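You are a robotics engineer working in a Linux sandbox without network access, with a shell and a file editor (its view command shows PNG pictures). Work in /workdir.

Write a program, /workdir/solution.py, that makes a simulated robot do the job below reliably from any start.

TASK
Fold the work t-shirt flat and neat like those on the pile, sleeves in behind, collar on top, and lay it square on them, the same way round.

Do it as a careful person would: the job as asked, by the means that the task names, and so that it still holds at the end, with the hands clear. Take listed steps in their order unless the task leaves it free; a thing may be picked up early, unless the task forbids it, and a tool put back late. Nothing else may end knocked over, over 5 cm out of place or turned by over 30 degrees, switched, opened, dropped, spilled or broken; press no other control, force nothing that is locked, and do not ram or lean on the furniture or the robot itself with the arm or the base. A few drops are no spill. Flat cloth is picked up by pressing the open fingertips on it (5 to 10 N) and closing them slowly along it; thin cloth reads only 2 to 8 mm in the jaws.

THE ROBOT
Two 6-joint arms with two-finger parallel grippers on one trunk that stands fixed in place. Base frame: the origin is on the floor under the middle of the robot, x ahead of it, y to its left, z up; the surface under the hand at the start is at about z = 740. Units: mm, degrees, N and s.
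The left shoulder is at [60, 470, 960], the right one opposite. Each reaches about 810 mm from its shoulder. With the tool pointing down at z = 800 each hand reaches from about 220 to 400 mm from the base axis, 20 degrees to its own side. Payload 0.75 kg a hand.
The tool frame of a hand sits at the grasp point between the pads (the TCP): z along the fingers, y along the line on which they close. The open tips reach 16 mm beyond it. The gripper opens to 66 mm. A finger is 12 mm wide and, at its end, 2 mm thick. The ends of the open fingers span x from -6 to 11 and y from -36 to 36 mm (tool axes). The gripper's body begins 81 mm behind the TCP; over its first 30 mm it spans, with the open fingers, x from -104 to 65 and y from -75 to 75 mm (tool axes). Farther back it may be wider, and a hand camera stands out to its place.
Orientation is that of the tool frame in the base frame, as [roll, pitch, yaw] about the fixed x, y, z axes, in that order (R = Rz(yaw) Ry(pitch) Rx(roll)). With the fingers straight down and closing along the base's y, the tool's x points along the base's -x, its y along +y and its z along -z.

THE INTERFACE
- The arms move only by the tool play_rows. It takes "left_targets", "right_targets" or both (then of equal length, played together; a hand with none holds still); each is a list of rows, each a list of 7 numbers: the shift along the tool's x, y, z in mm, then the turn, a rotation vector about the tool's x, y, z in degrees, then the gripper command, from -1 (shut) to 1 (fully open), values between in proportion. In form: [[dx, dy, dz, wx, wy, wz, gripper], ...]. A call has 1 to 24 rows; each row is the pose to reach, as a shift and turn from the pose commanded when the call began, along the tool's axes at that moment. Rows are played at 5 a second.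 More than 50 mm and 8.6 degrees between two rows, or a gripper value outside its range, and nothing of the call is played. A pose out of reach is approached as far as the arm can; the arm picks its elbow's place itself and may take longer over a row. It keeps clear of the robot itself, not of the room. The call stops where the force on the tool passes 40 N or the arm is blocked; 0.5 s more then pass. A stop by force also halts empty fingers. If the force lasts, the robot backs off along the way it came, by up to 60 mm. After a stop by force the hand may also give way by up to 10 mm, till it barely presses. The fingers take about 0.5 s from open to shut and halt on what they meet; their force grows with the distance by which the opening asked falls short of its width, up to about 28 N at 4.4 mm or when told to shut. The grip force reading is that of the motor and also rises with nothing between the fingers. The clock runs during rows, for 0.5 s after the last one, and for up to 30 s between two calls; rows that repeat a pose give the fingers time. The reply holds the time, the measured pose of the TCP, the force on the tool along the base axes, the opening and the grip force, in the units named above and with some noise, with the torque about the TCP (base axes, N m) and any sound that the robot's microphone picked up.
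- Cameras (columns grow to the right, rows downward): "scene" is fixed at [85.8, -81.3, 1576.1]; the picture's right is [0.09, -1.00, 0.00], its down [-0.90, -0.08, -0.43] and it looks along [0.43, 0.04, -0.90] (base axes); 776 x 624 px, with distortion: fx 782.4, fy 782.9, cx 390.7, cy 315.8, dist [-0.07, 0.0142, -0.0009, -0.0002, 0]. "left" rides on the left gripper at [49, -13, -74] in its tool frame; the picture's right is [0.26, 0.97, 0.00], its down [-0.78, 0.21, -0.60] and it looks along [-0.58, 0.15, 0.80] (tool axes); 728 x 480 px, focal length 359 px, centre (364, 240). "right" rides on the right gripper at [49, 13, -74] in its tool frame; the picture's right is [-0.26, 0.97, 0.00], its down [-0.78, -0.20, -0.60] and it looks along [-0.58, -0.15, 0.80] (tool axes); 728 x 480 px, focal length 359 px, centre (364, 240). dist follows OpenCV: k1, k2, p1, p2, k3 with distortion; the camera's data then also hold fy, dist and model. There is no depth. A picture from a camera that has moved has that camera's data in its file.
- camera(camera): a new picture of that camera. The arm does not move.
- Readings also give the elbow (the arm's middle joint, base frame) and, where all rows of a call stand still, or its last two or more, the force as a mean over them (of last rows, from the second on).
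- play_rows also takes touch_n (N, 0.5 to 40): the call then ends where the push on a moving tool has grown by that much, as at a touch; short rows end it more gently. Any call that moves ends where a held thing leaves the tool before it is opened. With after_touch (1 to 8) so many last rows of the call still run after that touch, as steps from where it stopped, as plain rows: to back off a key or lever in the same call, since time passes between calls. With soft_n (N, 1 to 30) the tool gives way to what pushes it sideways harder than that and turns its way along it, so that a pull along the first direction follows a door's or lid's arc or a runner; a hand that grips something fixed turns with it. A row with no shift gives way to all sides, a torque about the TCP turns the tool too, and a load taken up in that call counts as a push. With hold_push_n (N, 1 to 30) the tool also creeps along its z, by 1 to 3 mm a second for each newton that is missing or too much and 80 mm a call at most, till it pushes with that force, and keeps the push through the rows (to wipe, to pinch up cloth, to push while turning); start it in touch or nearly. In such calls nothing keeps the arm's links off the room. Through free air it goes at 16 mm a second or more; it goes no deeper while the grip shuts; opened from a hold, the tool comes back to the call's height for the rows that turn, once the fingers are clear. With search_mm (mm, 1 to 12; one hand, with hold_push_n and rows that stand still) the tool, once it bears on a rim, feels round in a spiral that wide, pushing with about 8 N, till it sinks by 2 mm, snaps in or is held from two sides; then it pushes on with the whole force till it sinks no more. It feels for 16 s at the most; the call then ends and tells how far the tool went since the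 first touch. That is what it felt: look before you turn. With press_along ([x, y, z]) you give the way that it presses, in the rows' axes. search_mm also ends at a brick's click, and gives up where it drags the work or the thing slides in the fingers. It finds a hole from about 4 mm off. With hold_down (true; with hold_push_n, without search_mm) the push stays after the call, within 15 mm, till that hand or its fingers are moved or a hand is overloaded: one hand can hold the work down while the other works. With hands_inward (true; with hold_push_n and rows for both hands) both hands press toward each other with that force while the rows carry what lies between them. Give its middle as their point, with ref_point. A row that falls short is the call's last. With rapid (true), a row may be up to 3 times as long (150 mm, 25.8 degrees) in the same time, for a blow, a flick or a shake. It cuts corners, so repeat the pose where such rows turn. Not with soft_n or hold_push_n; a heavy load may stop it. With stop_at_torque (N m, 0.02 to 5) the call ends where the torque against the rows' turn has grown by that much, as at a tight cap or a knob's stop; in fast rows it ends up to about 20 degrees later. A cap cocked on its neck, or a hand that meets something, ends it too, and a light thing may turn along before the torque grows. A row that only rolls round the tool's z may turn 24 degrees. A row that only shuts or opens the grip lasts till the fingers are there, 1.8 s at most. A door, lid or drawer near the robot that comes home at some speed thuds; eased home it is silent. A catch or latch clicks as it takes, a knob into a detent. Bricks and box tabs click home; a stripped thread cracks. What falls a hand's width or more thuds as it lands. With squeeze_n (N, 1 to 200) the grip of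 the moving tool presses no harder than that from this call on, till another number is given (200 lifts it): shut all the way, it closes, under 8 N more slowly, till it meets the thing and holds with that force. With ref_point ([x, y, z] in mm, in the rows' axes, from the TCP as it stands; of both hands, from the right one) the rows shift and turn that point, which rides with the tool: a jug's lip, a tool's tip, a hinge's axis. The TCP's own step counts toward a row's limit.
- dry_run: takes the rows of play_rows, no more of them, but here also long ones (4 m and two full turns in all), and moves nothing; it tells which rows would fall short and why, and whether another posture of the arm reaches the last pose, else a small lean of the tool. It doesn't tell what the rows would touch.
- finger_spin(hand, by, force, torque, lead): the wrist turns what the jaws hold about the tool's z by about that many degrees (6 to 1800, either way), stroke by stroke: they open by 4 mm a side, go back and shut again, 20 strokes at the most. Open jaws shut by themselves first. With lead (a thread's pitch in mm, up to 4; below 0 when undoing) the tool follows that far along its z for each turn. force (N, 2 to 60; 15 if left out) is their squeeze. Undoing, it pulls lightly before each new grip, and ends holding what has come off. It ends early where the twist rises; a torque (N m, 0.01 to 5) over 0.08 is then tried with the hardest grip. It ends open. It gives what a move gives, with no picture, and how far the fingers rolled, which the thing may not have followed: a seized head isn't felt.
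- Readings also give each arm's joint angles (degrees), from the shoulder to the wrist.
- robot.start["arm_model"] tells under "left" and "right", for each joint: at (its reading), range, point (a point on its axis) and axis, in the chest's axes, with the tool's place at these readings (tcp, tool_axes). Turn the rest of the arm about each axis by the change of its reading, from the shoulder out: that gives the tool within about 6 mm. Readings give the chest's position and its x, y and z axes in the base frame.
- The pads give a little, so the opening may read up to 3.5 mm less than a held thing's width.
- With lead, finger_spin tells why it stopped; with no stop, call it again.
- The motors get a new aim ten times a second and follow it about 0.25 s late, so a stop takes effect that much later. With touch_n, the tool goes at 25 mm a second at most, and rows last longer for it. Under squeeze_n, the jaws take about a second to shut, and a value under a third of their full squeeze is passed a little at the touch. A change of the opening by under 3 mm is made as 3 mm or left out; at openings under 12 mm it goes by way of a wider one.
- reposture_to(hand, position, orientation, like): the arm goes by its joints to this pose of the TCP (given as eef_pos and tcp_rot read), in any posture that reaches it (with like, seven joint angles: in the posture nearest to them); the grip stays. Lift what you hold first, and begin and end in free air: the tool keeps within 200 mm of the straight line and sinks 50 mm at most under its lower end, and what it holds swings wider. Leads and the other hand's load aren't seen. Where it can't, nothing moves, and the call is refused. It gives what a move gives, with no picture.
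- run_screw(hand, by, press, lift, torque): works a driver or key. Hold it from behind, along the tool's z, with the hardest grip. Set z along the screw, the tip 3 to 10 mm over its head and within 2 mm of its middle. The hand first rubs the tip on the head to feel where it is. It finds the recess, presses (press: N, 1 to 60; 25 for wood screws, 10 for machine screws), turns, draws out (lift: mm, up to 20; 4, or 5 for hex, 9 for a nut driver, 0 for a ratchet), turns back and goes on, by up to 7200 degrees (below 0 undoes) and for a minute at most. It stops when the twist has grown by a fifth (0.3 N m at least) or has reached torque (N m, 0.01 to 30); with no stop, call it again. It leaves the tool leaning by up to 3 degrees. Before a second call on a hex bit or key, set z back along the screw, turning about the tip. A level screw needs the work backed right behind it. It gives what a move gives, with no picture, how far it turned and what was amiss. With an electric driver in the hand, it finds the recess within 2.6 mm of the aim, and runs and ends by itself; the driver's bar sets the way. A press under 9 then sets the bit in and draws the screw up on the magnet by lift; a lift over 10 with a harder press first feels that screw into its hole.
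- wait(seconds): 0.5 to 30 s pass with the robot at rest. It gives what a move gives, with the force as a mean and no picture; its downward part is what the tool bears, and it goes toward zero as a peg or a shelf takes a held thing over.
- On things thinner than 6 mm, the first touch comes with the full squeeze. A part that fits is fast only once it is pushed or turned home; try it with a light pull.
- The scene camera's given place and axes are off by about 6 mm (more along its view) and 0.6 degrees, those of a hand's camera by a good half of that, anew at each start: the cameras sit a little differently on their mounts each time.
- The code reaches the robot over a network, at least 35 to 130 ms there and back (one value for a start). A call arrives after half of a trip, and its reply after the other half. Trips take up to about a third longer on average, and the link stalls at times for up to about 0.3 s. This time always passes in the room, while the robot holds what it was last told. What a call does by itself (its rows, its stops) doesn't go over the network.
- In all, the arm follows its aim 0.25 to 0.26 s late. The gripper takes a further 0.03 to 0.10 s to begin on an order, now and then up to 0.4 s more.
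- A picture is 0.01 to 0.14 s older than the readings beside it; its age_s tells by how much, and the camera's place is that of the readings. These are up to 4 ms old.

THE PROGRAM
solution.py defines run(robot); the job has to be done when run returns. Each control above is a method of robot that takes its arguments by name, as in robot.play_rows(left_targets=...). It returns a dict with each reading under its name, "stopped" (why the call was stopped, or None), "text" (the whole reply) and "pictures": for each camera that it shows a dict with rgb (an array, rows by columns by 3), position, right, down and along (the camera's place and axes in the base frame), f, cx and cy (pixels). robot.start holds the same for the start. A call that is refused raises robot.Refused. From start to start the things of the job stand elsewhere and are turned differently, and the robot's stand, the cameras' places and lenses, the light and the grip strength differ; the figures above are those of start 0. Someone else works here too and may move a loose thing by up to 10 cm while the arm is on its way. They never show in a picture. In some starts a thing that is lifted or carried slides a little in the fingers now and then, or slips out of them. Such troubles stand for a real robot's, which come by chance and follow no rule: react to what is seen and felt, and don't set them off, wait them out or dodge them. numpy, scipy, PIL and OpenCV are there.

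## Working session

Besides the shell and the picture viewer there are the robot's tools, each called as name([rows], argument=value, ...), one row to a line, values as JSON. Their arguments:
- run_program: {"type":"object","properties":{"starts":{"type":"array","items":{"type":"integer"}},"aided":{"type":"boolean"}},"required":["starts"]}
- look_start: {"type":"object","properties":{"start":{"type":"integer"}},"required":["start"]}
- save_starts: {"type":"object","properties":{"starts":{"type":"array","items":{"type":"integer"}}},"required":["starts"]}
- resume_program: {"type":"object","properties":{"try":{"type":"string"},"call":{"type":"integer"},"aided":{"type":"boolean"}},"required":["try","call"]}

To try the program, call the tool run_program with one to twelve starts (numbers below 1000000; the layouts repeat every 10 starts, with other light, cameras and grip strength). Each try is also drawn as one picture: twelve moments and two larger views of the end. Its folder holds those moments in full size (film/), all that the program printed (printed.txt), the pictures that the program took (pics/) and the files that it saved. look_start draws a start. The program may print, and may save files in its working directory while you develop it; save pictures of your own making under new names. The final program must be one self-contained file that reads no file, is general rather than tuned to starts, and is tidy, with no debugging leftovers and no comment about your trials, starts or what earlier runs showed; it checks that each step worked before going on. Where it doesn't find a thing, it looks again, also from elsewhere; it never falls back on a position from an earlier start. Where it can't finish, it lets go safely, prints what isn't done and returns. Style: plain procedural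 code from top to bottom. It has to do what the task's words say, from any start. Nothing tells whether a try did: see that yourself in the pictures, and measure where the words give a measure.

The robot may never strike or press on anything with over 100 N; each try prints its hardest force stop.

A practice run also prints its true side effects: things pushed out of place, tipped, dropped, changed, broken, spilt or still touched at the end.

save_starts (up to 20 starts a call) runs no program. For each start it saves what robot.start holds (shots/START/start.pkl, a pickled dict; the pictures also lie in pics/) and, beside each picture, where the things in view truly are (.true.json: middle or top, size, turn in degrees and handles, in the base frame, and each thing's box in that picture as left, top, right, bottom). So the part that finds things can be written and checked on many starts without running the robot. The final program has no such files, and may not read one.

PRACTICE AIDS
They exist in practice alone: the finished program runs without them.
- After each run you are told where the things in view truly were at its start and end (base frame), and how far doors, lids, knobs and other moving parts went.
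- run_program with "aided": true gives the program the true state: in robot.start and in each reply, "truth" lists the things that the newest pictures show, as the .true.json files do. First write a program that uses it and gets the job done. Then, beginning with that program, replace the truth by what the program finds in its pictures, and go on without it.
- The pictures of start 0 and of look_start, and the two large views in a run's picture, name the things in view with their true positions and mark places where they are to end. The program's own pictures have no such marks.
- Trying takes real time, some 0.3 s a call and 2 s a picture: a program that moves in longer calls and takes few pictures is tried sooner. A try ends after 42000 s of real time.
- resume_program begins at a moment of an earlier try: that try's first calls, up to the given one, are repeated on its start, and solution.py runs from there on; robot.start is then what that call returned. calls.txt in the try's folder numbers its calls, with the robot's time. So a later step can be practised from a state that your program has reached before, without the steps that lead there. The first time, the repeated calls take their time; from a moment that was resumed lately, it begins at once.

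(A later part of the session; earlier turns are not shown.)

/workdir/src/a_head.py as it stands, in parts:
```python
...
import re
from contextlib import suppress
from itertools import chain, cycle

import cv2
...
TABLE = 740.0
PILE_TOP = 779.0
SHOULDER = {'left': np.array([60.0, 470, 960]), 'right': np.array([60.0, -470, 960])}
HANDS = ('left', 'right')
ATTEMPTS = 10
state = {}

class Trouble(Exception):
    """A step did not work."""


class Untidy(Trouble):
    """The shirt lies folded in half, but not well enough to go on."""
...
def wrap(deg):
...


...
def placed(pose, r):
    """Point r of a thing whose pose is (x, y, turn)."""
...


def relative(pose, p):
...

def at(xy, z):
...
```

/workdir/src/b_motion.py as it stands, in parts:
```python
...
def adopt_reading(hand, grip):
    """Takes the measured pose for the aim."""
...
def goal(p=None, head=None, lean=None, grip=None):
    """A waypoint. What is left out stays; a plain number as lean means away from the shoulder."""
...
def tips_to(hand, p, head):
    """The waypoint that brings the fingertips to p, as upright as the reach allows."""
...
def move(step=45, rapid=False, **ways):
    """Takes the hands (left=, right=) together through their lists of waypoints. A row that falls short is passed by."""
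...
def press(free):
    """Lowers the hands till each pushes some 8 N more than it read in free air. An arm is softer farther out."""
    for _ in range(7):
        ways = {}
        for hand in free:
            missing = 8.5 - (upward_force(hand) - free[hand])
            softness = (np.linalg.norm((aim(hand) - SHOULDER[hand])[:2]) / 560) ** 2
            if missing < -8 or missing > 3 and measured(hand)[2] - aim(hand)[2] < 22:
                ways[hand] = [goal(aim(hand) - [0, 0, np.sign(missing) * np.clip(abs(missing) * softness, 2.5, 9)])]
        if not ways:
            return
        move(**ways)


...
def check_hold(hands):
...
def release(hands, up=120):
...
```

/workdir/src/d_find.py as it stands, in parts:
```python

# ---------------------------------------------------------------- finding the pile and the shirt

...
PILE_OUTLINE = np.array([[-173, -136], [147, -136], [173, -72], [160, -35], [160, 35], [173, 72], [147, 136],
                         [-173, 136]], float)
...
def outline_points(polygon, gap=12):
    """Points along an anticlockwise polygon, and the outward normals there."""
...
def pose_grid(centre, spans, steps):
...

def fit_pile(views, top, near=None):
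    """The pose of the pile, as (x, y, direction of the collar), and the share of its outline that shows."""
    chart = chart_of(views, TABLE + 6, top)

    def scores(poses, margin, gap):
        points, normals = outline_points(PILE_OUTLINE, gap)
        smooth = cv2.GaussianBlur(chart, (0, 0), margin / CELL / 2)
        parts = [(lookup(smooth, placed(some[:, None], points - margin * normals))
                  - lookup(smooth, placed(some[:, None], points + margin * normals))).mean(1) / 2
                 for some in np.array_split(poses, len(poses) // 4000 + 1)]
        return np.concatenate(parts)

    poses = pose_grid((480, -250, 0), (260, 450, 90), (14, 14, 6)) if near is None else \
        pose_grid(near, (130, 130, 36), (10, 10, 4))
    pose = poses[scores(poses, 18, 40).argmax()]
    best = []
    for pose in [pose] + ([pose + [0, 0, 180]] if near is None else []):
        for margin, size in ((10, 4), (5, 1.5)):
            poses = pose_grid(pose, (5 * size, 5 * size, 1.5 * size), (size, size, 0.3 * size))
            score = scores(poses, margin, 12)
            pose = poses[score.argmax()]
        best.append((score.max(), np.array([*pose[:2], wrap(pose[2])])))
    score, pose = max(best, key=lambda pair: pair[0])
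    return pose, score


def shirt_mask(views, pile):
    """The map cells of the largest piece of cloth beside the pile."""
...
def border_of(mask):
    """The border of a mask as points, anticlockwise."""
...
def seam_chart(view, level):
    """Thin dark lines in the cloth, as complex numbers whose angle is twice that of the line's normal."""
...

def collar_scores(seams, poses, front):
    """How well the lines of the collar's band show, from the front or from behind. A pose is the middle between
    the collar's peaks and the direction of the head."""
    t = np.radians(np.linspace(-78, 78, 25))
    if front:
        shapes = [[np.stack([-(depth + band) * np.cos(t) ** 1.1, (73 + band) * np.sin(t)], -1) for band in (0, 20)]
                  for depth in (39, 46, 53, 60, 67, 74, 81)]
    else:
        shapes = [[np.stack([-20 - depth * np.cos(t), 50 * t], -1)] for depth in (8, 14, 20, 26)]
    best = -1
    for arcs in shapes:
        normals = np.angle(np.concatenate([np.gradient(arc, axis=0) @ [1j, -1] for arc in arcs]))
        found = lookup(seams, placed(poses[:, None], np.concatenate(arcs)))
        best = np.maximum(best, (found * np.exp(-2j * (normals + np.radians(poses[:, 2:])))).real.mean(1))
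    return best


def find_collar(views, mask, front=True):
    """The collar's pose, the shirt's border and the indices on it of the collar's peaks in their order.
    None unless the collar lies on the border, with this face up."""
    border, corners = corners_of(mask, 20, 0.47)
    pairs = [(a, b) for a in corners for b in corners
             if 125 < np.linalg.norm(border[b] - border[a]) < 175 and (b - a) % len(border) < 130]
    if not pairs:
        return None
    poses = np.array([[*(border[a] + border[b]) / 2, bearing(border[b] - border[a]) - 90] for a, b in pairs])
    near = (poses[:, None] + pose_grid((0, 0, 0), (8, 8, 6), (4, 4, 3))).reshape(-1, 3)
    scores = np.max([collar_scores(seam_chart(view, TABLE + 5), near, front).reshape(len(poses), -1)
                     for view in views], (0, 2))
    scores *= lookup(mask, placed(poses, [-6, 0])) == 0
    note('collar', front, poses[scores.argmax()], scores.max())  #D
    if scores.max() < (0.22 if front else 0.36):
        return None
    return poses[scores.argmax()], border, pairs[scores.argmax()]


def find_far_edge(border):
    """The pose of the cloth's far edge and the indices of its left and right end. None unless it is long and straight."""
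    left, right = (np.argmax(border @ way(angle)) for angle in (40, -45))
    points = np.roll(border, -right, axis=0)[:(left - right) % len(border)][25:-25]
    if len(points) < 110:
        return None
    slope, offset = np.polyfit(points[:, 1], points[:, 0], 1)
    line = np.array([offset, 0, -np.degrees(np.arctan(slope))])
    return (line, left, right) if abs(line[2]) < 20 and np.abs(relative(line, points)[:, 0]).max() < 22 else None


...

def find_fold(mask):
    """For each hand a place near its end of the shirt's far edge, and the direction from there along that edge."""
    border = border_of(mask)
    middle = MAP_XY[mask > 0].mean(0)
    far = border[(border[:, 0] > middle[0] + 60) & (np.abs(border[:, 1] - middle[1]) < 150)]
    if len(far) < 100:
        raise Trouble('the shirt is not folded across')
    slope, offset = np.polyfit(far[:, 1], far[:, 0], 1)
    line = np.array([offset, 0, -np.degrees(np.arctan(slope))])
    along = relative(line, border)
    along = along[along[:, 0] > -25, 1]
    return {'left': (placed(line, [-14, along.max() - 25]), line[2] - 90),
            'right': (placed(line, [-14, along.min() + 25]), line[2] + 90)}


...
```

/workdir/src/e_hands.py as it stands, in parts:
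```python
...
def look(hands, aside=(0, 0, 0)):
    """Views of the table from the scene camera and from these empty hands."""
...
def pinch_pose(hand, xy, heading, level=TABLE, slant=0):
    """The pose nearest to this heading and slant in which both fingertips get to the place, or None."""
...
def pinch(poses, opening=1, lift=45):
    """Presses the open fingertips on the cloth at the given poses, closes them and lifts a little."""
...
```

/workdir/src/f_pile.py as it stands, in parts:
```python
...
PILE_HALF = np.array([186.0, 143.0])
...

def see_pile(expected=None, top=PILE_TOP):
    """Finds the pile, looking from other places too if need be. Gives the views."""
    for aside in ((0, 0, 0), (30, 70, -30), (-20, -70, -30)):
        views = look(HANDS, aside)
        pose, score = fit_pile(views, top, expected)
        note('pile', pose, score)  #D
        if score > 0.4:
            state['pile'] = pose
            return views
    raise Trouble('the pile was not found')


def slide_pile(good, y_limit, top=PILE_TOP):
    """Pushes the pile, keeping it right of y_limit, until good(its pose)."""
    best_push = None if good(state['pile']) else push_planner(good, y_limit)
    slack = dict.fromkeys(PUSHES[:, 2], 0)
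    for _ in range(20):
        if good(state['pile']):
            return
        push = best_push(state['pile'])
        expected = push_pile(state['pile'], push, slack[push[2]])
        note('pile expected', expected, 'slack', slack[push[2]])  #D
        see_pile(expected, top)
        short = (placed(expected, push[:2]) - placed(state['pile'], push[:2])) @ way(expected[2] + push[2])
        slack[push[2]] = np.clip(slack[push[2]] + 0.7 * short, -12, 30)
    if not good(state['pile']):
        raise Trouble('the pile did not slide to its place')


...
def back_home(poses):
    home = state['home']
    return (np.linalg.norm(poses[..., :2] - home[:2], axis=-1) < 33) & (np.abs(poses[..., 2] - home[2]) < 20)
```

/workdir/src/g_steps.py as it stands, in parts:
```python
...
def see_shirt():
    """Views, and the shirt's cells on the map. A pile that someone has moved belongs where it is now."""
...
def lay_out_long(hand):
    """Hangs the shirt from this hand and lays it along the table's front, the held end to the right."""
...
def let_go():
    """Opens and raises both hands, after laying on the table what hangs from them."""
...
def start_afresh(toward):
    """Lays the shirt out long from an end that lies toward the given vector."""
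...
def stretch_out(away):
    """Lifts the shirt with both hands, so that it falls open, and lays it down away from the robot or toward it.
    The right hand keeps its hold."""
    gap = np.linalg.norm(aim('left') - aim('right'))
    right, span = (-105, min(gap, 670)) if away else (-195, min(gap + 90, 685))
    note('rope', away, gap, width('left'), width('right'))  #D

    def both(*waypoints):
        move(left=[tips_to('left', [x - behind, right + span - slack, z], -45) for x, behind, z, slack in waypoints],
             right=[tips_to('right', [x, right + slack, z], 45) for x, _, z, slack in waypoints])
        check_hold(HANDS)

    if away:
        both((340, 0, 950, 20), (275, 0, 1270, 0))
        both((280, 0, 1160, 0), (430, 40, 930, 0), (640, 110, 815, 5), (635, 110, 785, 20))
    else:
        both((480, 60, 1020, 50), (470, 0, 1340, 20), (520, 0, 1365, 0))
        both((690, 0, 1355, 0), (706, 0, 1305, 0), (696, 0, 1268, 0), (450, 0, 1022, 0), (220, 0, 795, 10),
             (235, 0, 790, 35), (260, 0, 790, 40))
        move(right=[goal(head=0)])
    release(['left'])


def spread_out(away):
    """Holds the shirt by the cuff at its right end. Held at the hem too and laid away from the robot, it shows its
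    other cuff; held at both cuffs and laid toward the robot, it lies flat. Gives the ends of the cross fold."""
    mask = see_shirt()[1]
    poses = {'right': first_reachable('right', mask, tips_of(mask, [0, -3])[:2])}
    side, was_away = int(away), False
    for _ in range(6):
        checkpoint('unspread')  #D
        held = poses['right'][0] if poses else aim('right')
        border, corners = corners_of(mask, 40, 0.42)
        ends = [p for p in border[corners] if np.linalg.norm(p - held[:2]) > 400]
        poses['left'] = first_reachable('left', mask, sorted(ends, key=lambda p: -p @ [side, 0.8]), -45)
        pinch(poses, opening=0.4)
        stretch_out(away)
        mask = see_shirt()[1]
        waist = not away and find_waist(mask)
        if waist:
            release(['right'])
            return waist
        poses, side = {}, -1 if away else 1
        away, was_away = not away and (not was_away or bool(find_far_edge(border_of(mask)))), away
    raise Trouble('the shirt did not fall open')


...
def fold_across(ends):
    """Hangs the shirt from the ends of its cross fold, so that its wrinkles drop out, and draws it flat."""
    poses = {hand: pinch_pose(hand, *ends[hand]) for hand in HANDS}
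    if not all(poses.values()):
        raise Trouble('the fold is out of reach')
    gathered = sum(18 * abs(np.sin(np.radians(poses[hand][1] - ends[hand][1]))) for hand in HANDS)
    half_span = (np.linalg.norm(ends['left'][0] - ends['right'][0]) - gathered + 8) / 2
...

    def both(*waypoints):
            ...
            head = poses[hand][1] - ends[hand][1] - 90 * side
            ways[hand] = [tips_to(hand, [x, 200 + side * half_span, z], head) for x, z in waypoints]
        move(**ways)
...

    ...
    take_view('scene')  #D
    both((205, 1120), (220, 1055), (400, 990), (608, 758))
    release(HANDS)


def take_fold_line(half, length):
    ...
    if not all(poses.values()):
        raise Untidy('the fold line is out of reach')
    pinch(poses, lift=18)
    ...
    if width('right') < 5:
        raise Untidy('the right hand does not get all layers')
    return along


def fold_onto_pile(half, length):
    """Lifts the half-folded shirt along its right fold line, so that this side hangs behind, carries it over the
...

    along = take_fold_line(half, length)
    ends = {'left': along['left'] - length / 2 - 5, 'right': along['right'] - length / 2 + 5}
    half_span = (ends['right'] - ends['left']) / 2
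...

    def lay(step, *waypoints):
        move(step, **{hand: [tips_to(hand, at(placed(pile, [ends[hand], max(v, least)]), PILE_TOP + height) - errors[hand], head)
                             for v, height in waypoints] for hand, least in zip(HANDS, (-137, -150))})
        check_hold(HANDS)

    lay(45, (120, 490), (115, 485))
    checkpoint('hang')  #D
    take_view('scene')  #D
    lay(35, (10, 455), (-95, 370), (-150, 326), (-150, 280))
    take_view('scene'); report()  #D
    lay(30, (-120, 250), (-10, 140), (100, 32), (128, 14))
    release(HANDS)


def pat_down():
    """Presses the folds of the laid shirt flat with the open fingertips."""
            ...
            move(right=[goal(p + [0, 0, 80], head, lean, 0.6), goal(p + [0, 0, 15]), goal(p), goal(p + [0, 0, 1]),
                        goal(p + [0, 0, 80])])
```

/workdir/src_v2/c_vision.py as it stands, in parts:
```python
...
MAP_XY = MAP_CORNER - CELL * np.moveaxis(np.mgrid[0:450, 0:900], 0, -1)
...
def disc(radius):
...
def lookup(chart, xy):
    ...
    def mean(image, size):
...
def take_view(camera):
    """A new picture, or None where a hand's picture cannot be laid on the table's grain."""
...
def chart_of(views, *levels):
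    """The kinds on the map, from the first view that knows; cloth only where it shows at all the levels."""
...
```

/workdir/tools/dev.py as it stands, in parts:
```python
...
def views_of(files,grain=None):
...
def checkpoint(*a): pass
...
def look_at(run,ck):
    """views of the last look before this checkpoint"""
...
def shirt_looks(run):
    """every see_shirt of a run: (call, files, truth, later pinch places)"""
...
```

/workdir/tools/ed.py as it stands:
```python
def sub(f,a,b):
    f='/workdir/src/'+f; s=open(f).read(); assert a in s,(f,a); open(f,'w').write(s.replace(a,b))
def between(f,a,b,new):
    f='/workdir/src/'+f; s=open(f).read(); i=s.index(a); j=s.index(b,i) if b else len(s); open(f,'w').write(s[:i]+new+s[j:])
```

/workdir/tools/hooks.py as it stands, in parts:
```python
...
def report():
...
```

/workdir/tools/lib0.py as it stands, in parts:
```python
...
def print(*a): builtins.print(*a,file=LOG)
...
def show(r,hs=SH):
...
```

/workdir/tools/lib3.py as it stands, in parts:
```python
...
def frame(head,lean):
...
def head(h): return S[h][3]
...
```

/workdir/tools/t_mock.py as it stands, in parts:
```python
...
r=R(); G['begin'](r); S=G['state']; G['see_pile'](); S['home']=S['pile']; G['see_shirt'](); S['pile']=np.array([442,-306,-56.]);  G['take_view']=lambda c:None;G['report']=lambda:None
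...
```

View /workdir/pics/m.png

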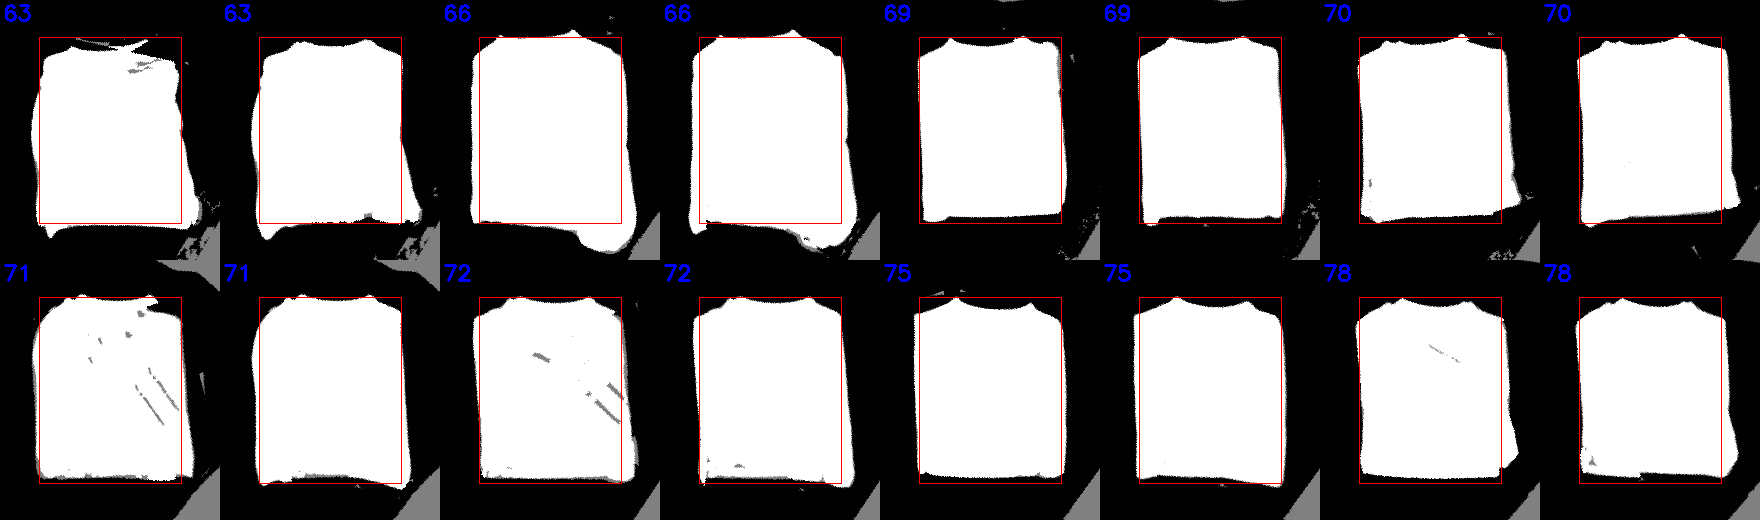

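```bash
cd /workdir && python3 - <<'E'
exec(open('/workdir/tools/ed.py').read())
between('a_head.py','class Trouble','# ------','''class Trouble(Exception):
    """A step did not work. The reason may be followed by the remedies to try, one for each time that it occurs."""


''')
sub('a_head.py','from contextlib import suppress\nfrom itertools import chain, cycle\n','from collections import Counter\nfrom contextlib import suppress\n')
sub('a_head.py','PILE_TOP = 779.0\n','PILE_TOP = 779.0\nSHIRT_TOP = 792.0\n')
# collar: front only
between('d_find.py','def collar_scores','def find_collar','''def collar_scores(seams, poses):
    """How well the two lines of the collar's front band show. A pose is the middle between the collar's peaks and
    the direction of the head."""
    t = np.radians(np.linspace(-78, 78, 25))
    best = -1
    for depth in (39, 46, 53, 60, 67, 74, 81):
        arcs = [np.stack([-(depth + band) * np.cos(t) ** 1.1, (73 + band) * np.sin(t)], -1) for band in (0, 20)]
        normals = np.angle(np.concatenate([np.gradient(arc, axis=0) @ [1j, -1] for arc in arcs]))
        found = lookup(seams, placed(poses[:, None], np.concatenate(arcs)))
        best = np.maximum(best, (found * np.exp(-2j * (normals + np.radians(poses[:, 2:])))).real.mean(1))
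    return best


''')
sub('d_find.py','def find_collar(views, mask, front=True):','def find_collar(views, mask):')
sub('d_find.py','''    """The collar's pose, the shirt's border and the indices on it of the collar's peaks in their order.
    None unless the collar lies on the border, with this face up."""''','''    """The collar's pose. None unless its peaks lie on the shirt's border, with the front up."""''')
sub('d_find.py','near, front)','near)')
between('d_find.py',"    note('collar'",'def find_far_edge','''    note('collar', poses[scores.argmax()], scores.max())  #D
    return poses[scores.argmax()] if scores.max() > 0.22 else None


''')
between('d_find.py','def find_fold','','''def fold_edge(border):
    edge = find_far_edge(border)
    if not edge:
        raise Trouble('the shirt is not folded straight across', 'spread', 'afresh')
    return edge[0]


def find_fold(mask):
    """For each hand a place near its end of the cross fold, and the direction from there along the fold."""
    border = border_of(mask)
    line = fold_edge(border)
    along = relative(line, border)
    along = along[along[:, 0] > -25, 1]
    return {'left': (placed(line, [-14, along.max() - 25]), line[2] - 90),
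            'right': (placed(line, [-14, along.min() + 25]), line[2] + 90)}


def measure_half(views, mask):
    """The pose of the shirt folded in half (middle of the fold, direction of the collar) and its length."""
    line = fold_edge(border_of(mask))
    collar = find_collar(views, mask)
    if collar is None:
        raise Trouble('the collar does not lie on top', 'smooth', 'spread', 'other end')
    back, middle = relative(line, collar[:2])
    skew = wrap(collar[2] - line[2] - 180)
    note('half', collar, 'length', -back, 'skew', skew)  #D
    if not 348 < -back < 382 or abs(skew) > 7:
        raise Trouble('the cross fold is not where it belongs', 'spread', 'spread', 'afresh')
    return np.array([*placed(line, [0, middle]), line[2] + 180]), -back


def covered_outline(views, pile):
    """The outline of the pile with the shirt on it, in the pile's frame."""
    cloth = (chart_of(views[::-1], TABLE + 6, SHIRT_TOP) > 0.3).astype(np.uint8)
    cloth = cv2.morphologyEx(cv2.morphologyEx(cloth, cv2.MORPH_CLOSE, disc(2)), cv2.MORPH_OPEN, disc(3))
    pieces = cv2.connectedComponents(cloth)[1]
    piece = lookup(pieces, placed(pile, PILE_OUTLINE / 2)).max()
    if not piece:
        raise Trouble('the shirt was not seen on the pile')
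    border = relative(pile, border_of((pieces == piece).astype(np.uint8)))
    return cv2.approxPolyDP(border.astype(np.float32), 3, True)[:, 0].astype(float)


def collar_on_pile(views, pile):
    poses = pose_grid((170, 0, 0), (32, 28, 9), (4, 4, 3))
    poses = at(placed(pile, poses[:, :2]), pile[2] + poses[:, 2])
    score = max(collar_scores(seam_chart(view, PILE_TOP + 6), poses).max() for view in views)
    note('collar on pile', score)  #D
    return score > 0.22
''')
sub('d_find.py','def fit_pile(views, top, near=None):','def fit_pile(views, outline, top, near):')
sub('d_find.py','outline_points(PILE_OUTLINE, gap)','outline_points(outline, gap)')
sub('f_pile.py','def see_pile(expected=None, top=PILE_TOP):','def see_pile(expected=None):')
sub('f_pile.py','fit_pile(views, top, expected)',"fit_pile(views, *state['shape'], expected)")
sub('f_pile.py','def slide_pile(good, y_limit, top=PILE_TOP):','def slide_pile(good, y_limit):')
sub('f_pile.py','see_pile(expected, top)','see_pile(expected)')
sub('f_pile.py',"< 33) & (np.abs(poses[..., 2] - home[2]) < 20)","< 28) & (np.abs(poses[..., 2] - home[2]) < 16)")
sub('g_steps.py',"raise Untidy('the fold line is out of reach')","raise Trouble('the fold line is out of reach', 'smooth', 'spread')")
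sub('g_steps.py',"raise Untidy('the right hand does not get all layers')","raise Trouble('the right hand does not get all layers', 'smooth', 'spread')")
sub('g_steps.py',"raise Trouble('the shirt did not fall open')","raise Trouble('the shirt did not fall open', 'other end')")
sub('g_steps.py',"    for _ in range(6):\n        checkpoint","    for _ in range(7):\n        checkpoint")
sub('g_steps.py','''(706, 0, 1305, 0), (696, 0, 1268, 0), (450, 0, 1022, 0), (220, 0, 795, 10),
             (235, 0, 790, 35), (260, 0, 790, 40))''','''(700, 0, 1320, 0), (680, 0, 1282, 0), (450, 0, 1052, 0), (225, 0, 827, 8),
             (238, 0, 795, 35), (260, 0, 790, 40))''')
sub('g_steps.py','[x, 200 + side * half_span, z]','[x, 210 + side * half_span, z]')
sub('g_steps.py','(608, 758)','(605, 758)')
sub('g_steps.py',"along['left'] - length / 2 - 5, 'right': along['right'] - length / 2 + 5}","along['left'] - length / 2 + 3, 'right': along['right'] - length / 2 + 8}")
between('g_steps.py','    def lay(step','def pat_down','''    def lay(step, *waypoints):
        """Each waypoint: the left and the right hand's place across the pile, and their height over it."""
        move(step, **{hand: [tips_to(hand, at(placed(pile, [ends[hand], w[i]]), PILE_TOP + w[2]) - errors[hand], head)
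                             for w in waypoints] for i, hand in enumerate(HANDS)})
        check_hold(HANDS)

    state['over pile'] = True
    lay(45, (128, 118, 490), (125, 113, 485))
    checkpoint('hang')  #D
    lay(35, (25, 7, 455), (-78, -98, 370), (-122, -152, 326), (-122, -152, 280))
    lay(30, (-100, -122, 250), (4, -12, 140), (112, 98, 32), (140, 125, 14))
    release(HANDS)


''')
sub('g_steps.py','''                        goal(p + [0, 0, 80])])
''','''                        goal(p + [0, 0, 80])])
            take_view('scene'); note('PAT', u, v, state.get('true_shirt', {}).get('top_z'))  #D


def check_result():
    """Makes sure that the shirt lies square on the pile, and notes the shape by which the pile is now known."""
    views = look(HANDS)
    outline = covered_outline(views, state['pile'])
    beyond = np.abs(outline).max(0) - PILE_HALF
    note('VERDICT', outline.min(0), outline.max(0))  #D
    if beyond.max() > 28 or not collar_on_pile(views, state['pile']):
        raise Trouble('the shirt does not lie square on the pile')
    state['shape'] = outline, SHIRT_TOP


def take_off_pile():
    """Brings the shirt from the pile back to the table."""
    pinch({'right': pinch_pose('right', placed(state['pile'], [120, 105]), state['pile'][2] + 90, SHIRT_TOP)}, 0.4)
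    lay_out_long('right')
''')
E
cat > src/z_run.py <<'E'


# ---------------------------------------------------------------- the job

def fold_in_half(remedy):
    """Leaves the shirt folded across, front up. The remedy tells from which step on this has to be done."""
    if remedy == 'smooth':
        return fold_across(find_fold(see_shirt()[1]))
    slide_pile(out_of_the_way, 50)
    if remedy != 'spread':
        start_afresh({'heap': [0, 0.2], 'afresh': [0, -3], 'other end': [0, 3]}[remedy])
    fold_across(spread_out(away=remedy != 'spread'))


def fold_shirt():
    remedy, troubles = 'heap', Counter()
    for _ in range(ATTEMPTS):
        try:
            fold_in_half(remedy)
            measure_half(*see_shirt())
            slide_pile(within_reach, -45)
            checkpoint('ready')  #D
            fold_onto_pile(*measure_half(*see_shirt()))
            look(HANDS); report(); checkpoint('laid')  #D
            return
        except Trouble as trouble:
            note('TROUBLE', trouble)  #D
            reason, *remedies = trouble.args
            remedy = remedies[troubles[reason] % len(remedies)] if remedies else 'afresh'
            troubles[reason] += 1
            let_go()
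    raise Trouble(reason)


def begin(robot):
    state.update(robot=robot, reply=robot.start, grain=np.zeros(MAP_XY.shape[:2], np.float32),
                 change={hand: np.zeros(6) for hand in HANDS}, shape=(PILE_OUTLINE, PILE_TOP))
    for hand in HANDS:
        adopt_reading(hand, 1)
E
cat > exp.py <<'E'
ATTEMPTS = 2
def run(robot):
    try:
        begin(robot)
        see_pile(); state['home'] = state['pile']
        fold_shirt()
        pat_down()
        with suppress(Trouble): check_result()
        report(); checkpoint('patted')
        slide_pile(back_home, 150)
        checkpoint('home')
    except Exception:
        note(_tb.format_exc())
E
cat > /tmp/c.py <<'E'
exec(open('/workdir/tools/dev.py').read())
def note(*a): print('   ',*a)
for run in ['052_start63','052_start66']+[r for r in sorted(os.listdir('runs')) if r.startswith('054') and '73' not in r]:
    V=look_at(run,'laid'); P=state['pile']; t=time.time(); o=covered_outline(V,P); print(run,len(o),o.min(0),o.max(0)); collar_on_pile(V,P)
    p,s=fit_pile(V,o,SHIRT_TOP,P+[30,20,7]); print('   ',p-P,s,time.time()-t)
    n,F,t,_=shirt_looks(run)[-1]; V=views_of(F,state['grain'])
    try: print('   ',measure_half(V,shirt_mask(V,P)))
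    except Trouble as e: print(e)
E
python3 /tmp/c.py; python3 tools/mk.py exp.py && python3 tools/t_mock.py 050_start49 | grep -E "rope|waist|widths"
```

```text
052_start63 42 [-215.1 -178.3] [180.4 157.3]
    collar on pile 0.22460526130785388
    [0. 3. 1.] 0.54212534 0.78251051902771
    collar [ 212.  185. -177.] 0.3170304958906172
    half [ 212.  185. -177.] length 390.72164662667313 skew 3.7589099455385053
('the cross fold is not where it belongs', 'spread', 'spread', 'afresh')
052_start66 27 [-235.6 -172. ] [199.9 161.9]
    collar on pile 0.24703608938476745
    [ 0.   0.  -0.1] 0.7625129 0.8574061393737793
    collar [ 221.   195.  -179.2] 0.33799447191567106
    half [ 221.   195.  -179.2] length 378.211174966363 skew -0.18920055350940856
    (array([599.2, 201.3, 181. ]), np.float64(378.211174966363))
054_start69 24 [-188.6 -150.6] [187.1 144.3]
    collar on pile 0.3426714370508093
    [0.  0.  0.2] 0.78171295 0.9074699878692627
    collar [ 247.   198.  -182.3] 0.3777085827790318
    half [ 247.   198.  -182.3] length 365.55948663783806 skew -1.6564778710992414
    (array([612.5, 193.8, 179.3]), np.float64(365.55948663783806))
054_start70 27 [-191.8 -175.5] [191.6 144.7]
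    collar on pile 0.31459505127726606
    [0.  1.5 0.2] 0.8106471 0.7397465705871582
    collar [ 245.   200.  -179.2] 0.36883184206999353
    half [ 245.   200.  -179.2] length 370.3707338156109 skew 1.2438660786491482
    (array([615.4, 196.8, 179.5]), np.float64(370.3707338156109))
054_start71 27 [-196.1 -160. ] [190.9 155.7]
    collar on pile 0.3995742857942806
    [0.  0.  1.1] 0.69092876 0.7531239986419678
    collar [ 267.   184.  -177.8] 0.4397780447271603
    half [ 267.   184.  -177.8] length 363.78287248857396 skew 0.7804238444803673
    (array([630.7, 193. , 181.4]), np.float64(363.78287248857396))
054_start72 26 [-191.  -166.7] [186.6 153.4]
    collar on pile 0.35187224510830184
    [0.  0.  0.6] 0.7771343 0.779371976852417
    collar [ 249.   189.  -180.7] 0.3282826776536527
    half [ 249.   189.  -180.7] length 376.60508561483005 skew 0.08674867929391894
    (array([625.6, 183.5, 179.2]), np.float64(376.60508561483005))
054_start75 24 [-192.1 -149.3] [186.  152.5]
    collar on pile 0.3042290408658741
    [-1.5  1.5 -0.2] 0.7668534 0.8128905296325684
    collar [ 265.   219.  -182.3] 0.3574223276602094
    half [ 265.   219.  -182.3] length 359.7935144512316 skew -3.6515901552256764
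    (array([624.7, 227.5, 181.4]), np.float64(359.7935144512316))
054_start78 26 [-172.2 -173.9] [181.7 147.7]
    collar on pile 0.2953416669383791
    [0.  0.  0.2] 0.7443991 0.8246996402740479
    collar [ 262.  183. -177.] 0.44522170068401906
    half [ 262.  183. -177.] length 352.9060074550914 skew 1.7715665506211735
    (array([614.8, 190.4, 181.2]), np.float64(352.9060074550914))
rope True 601.05 6 6
rope True 376.23 6 6
rope True 177.2 6 6
rope False 597.47 6 6
waist [688.   0.  -0.] [-316.  330. -316.  -80.] [0. 0.]
widths 6 6
widths 6 6 260
```

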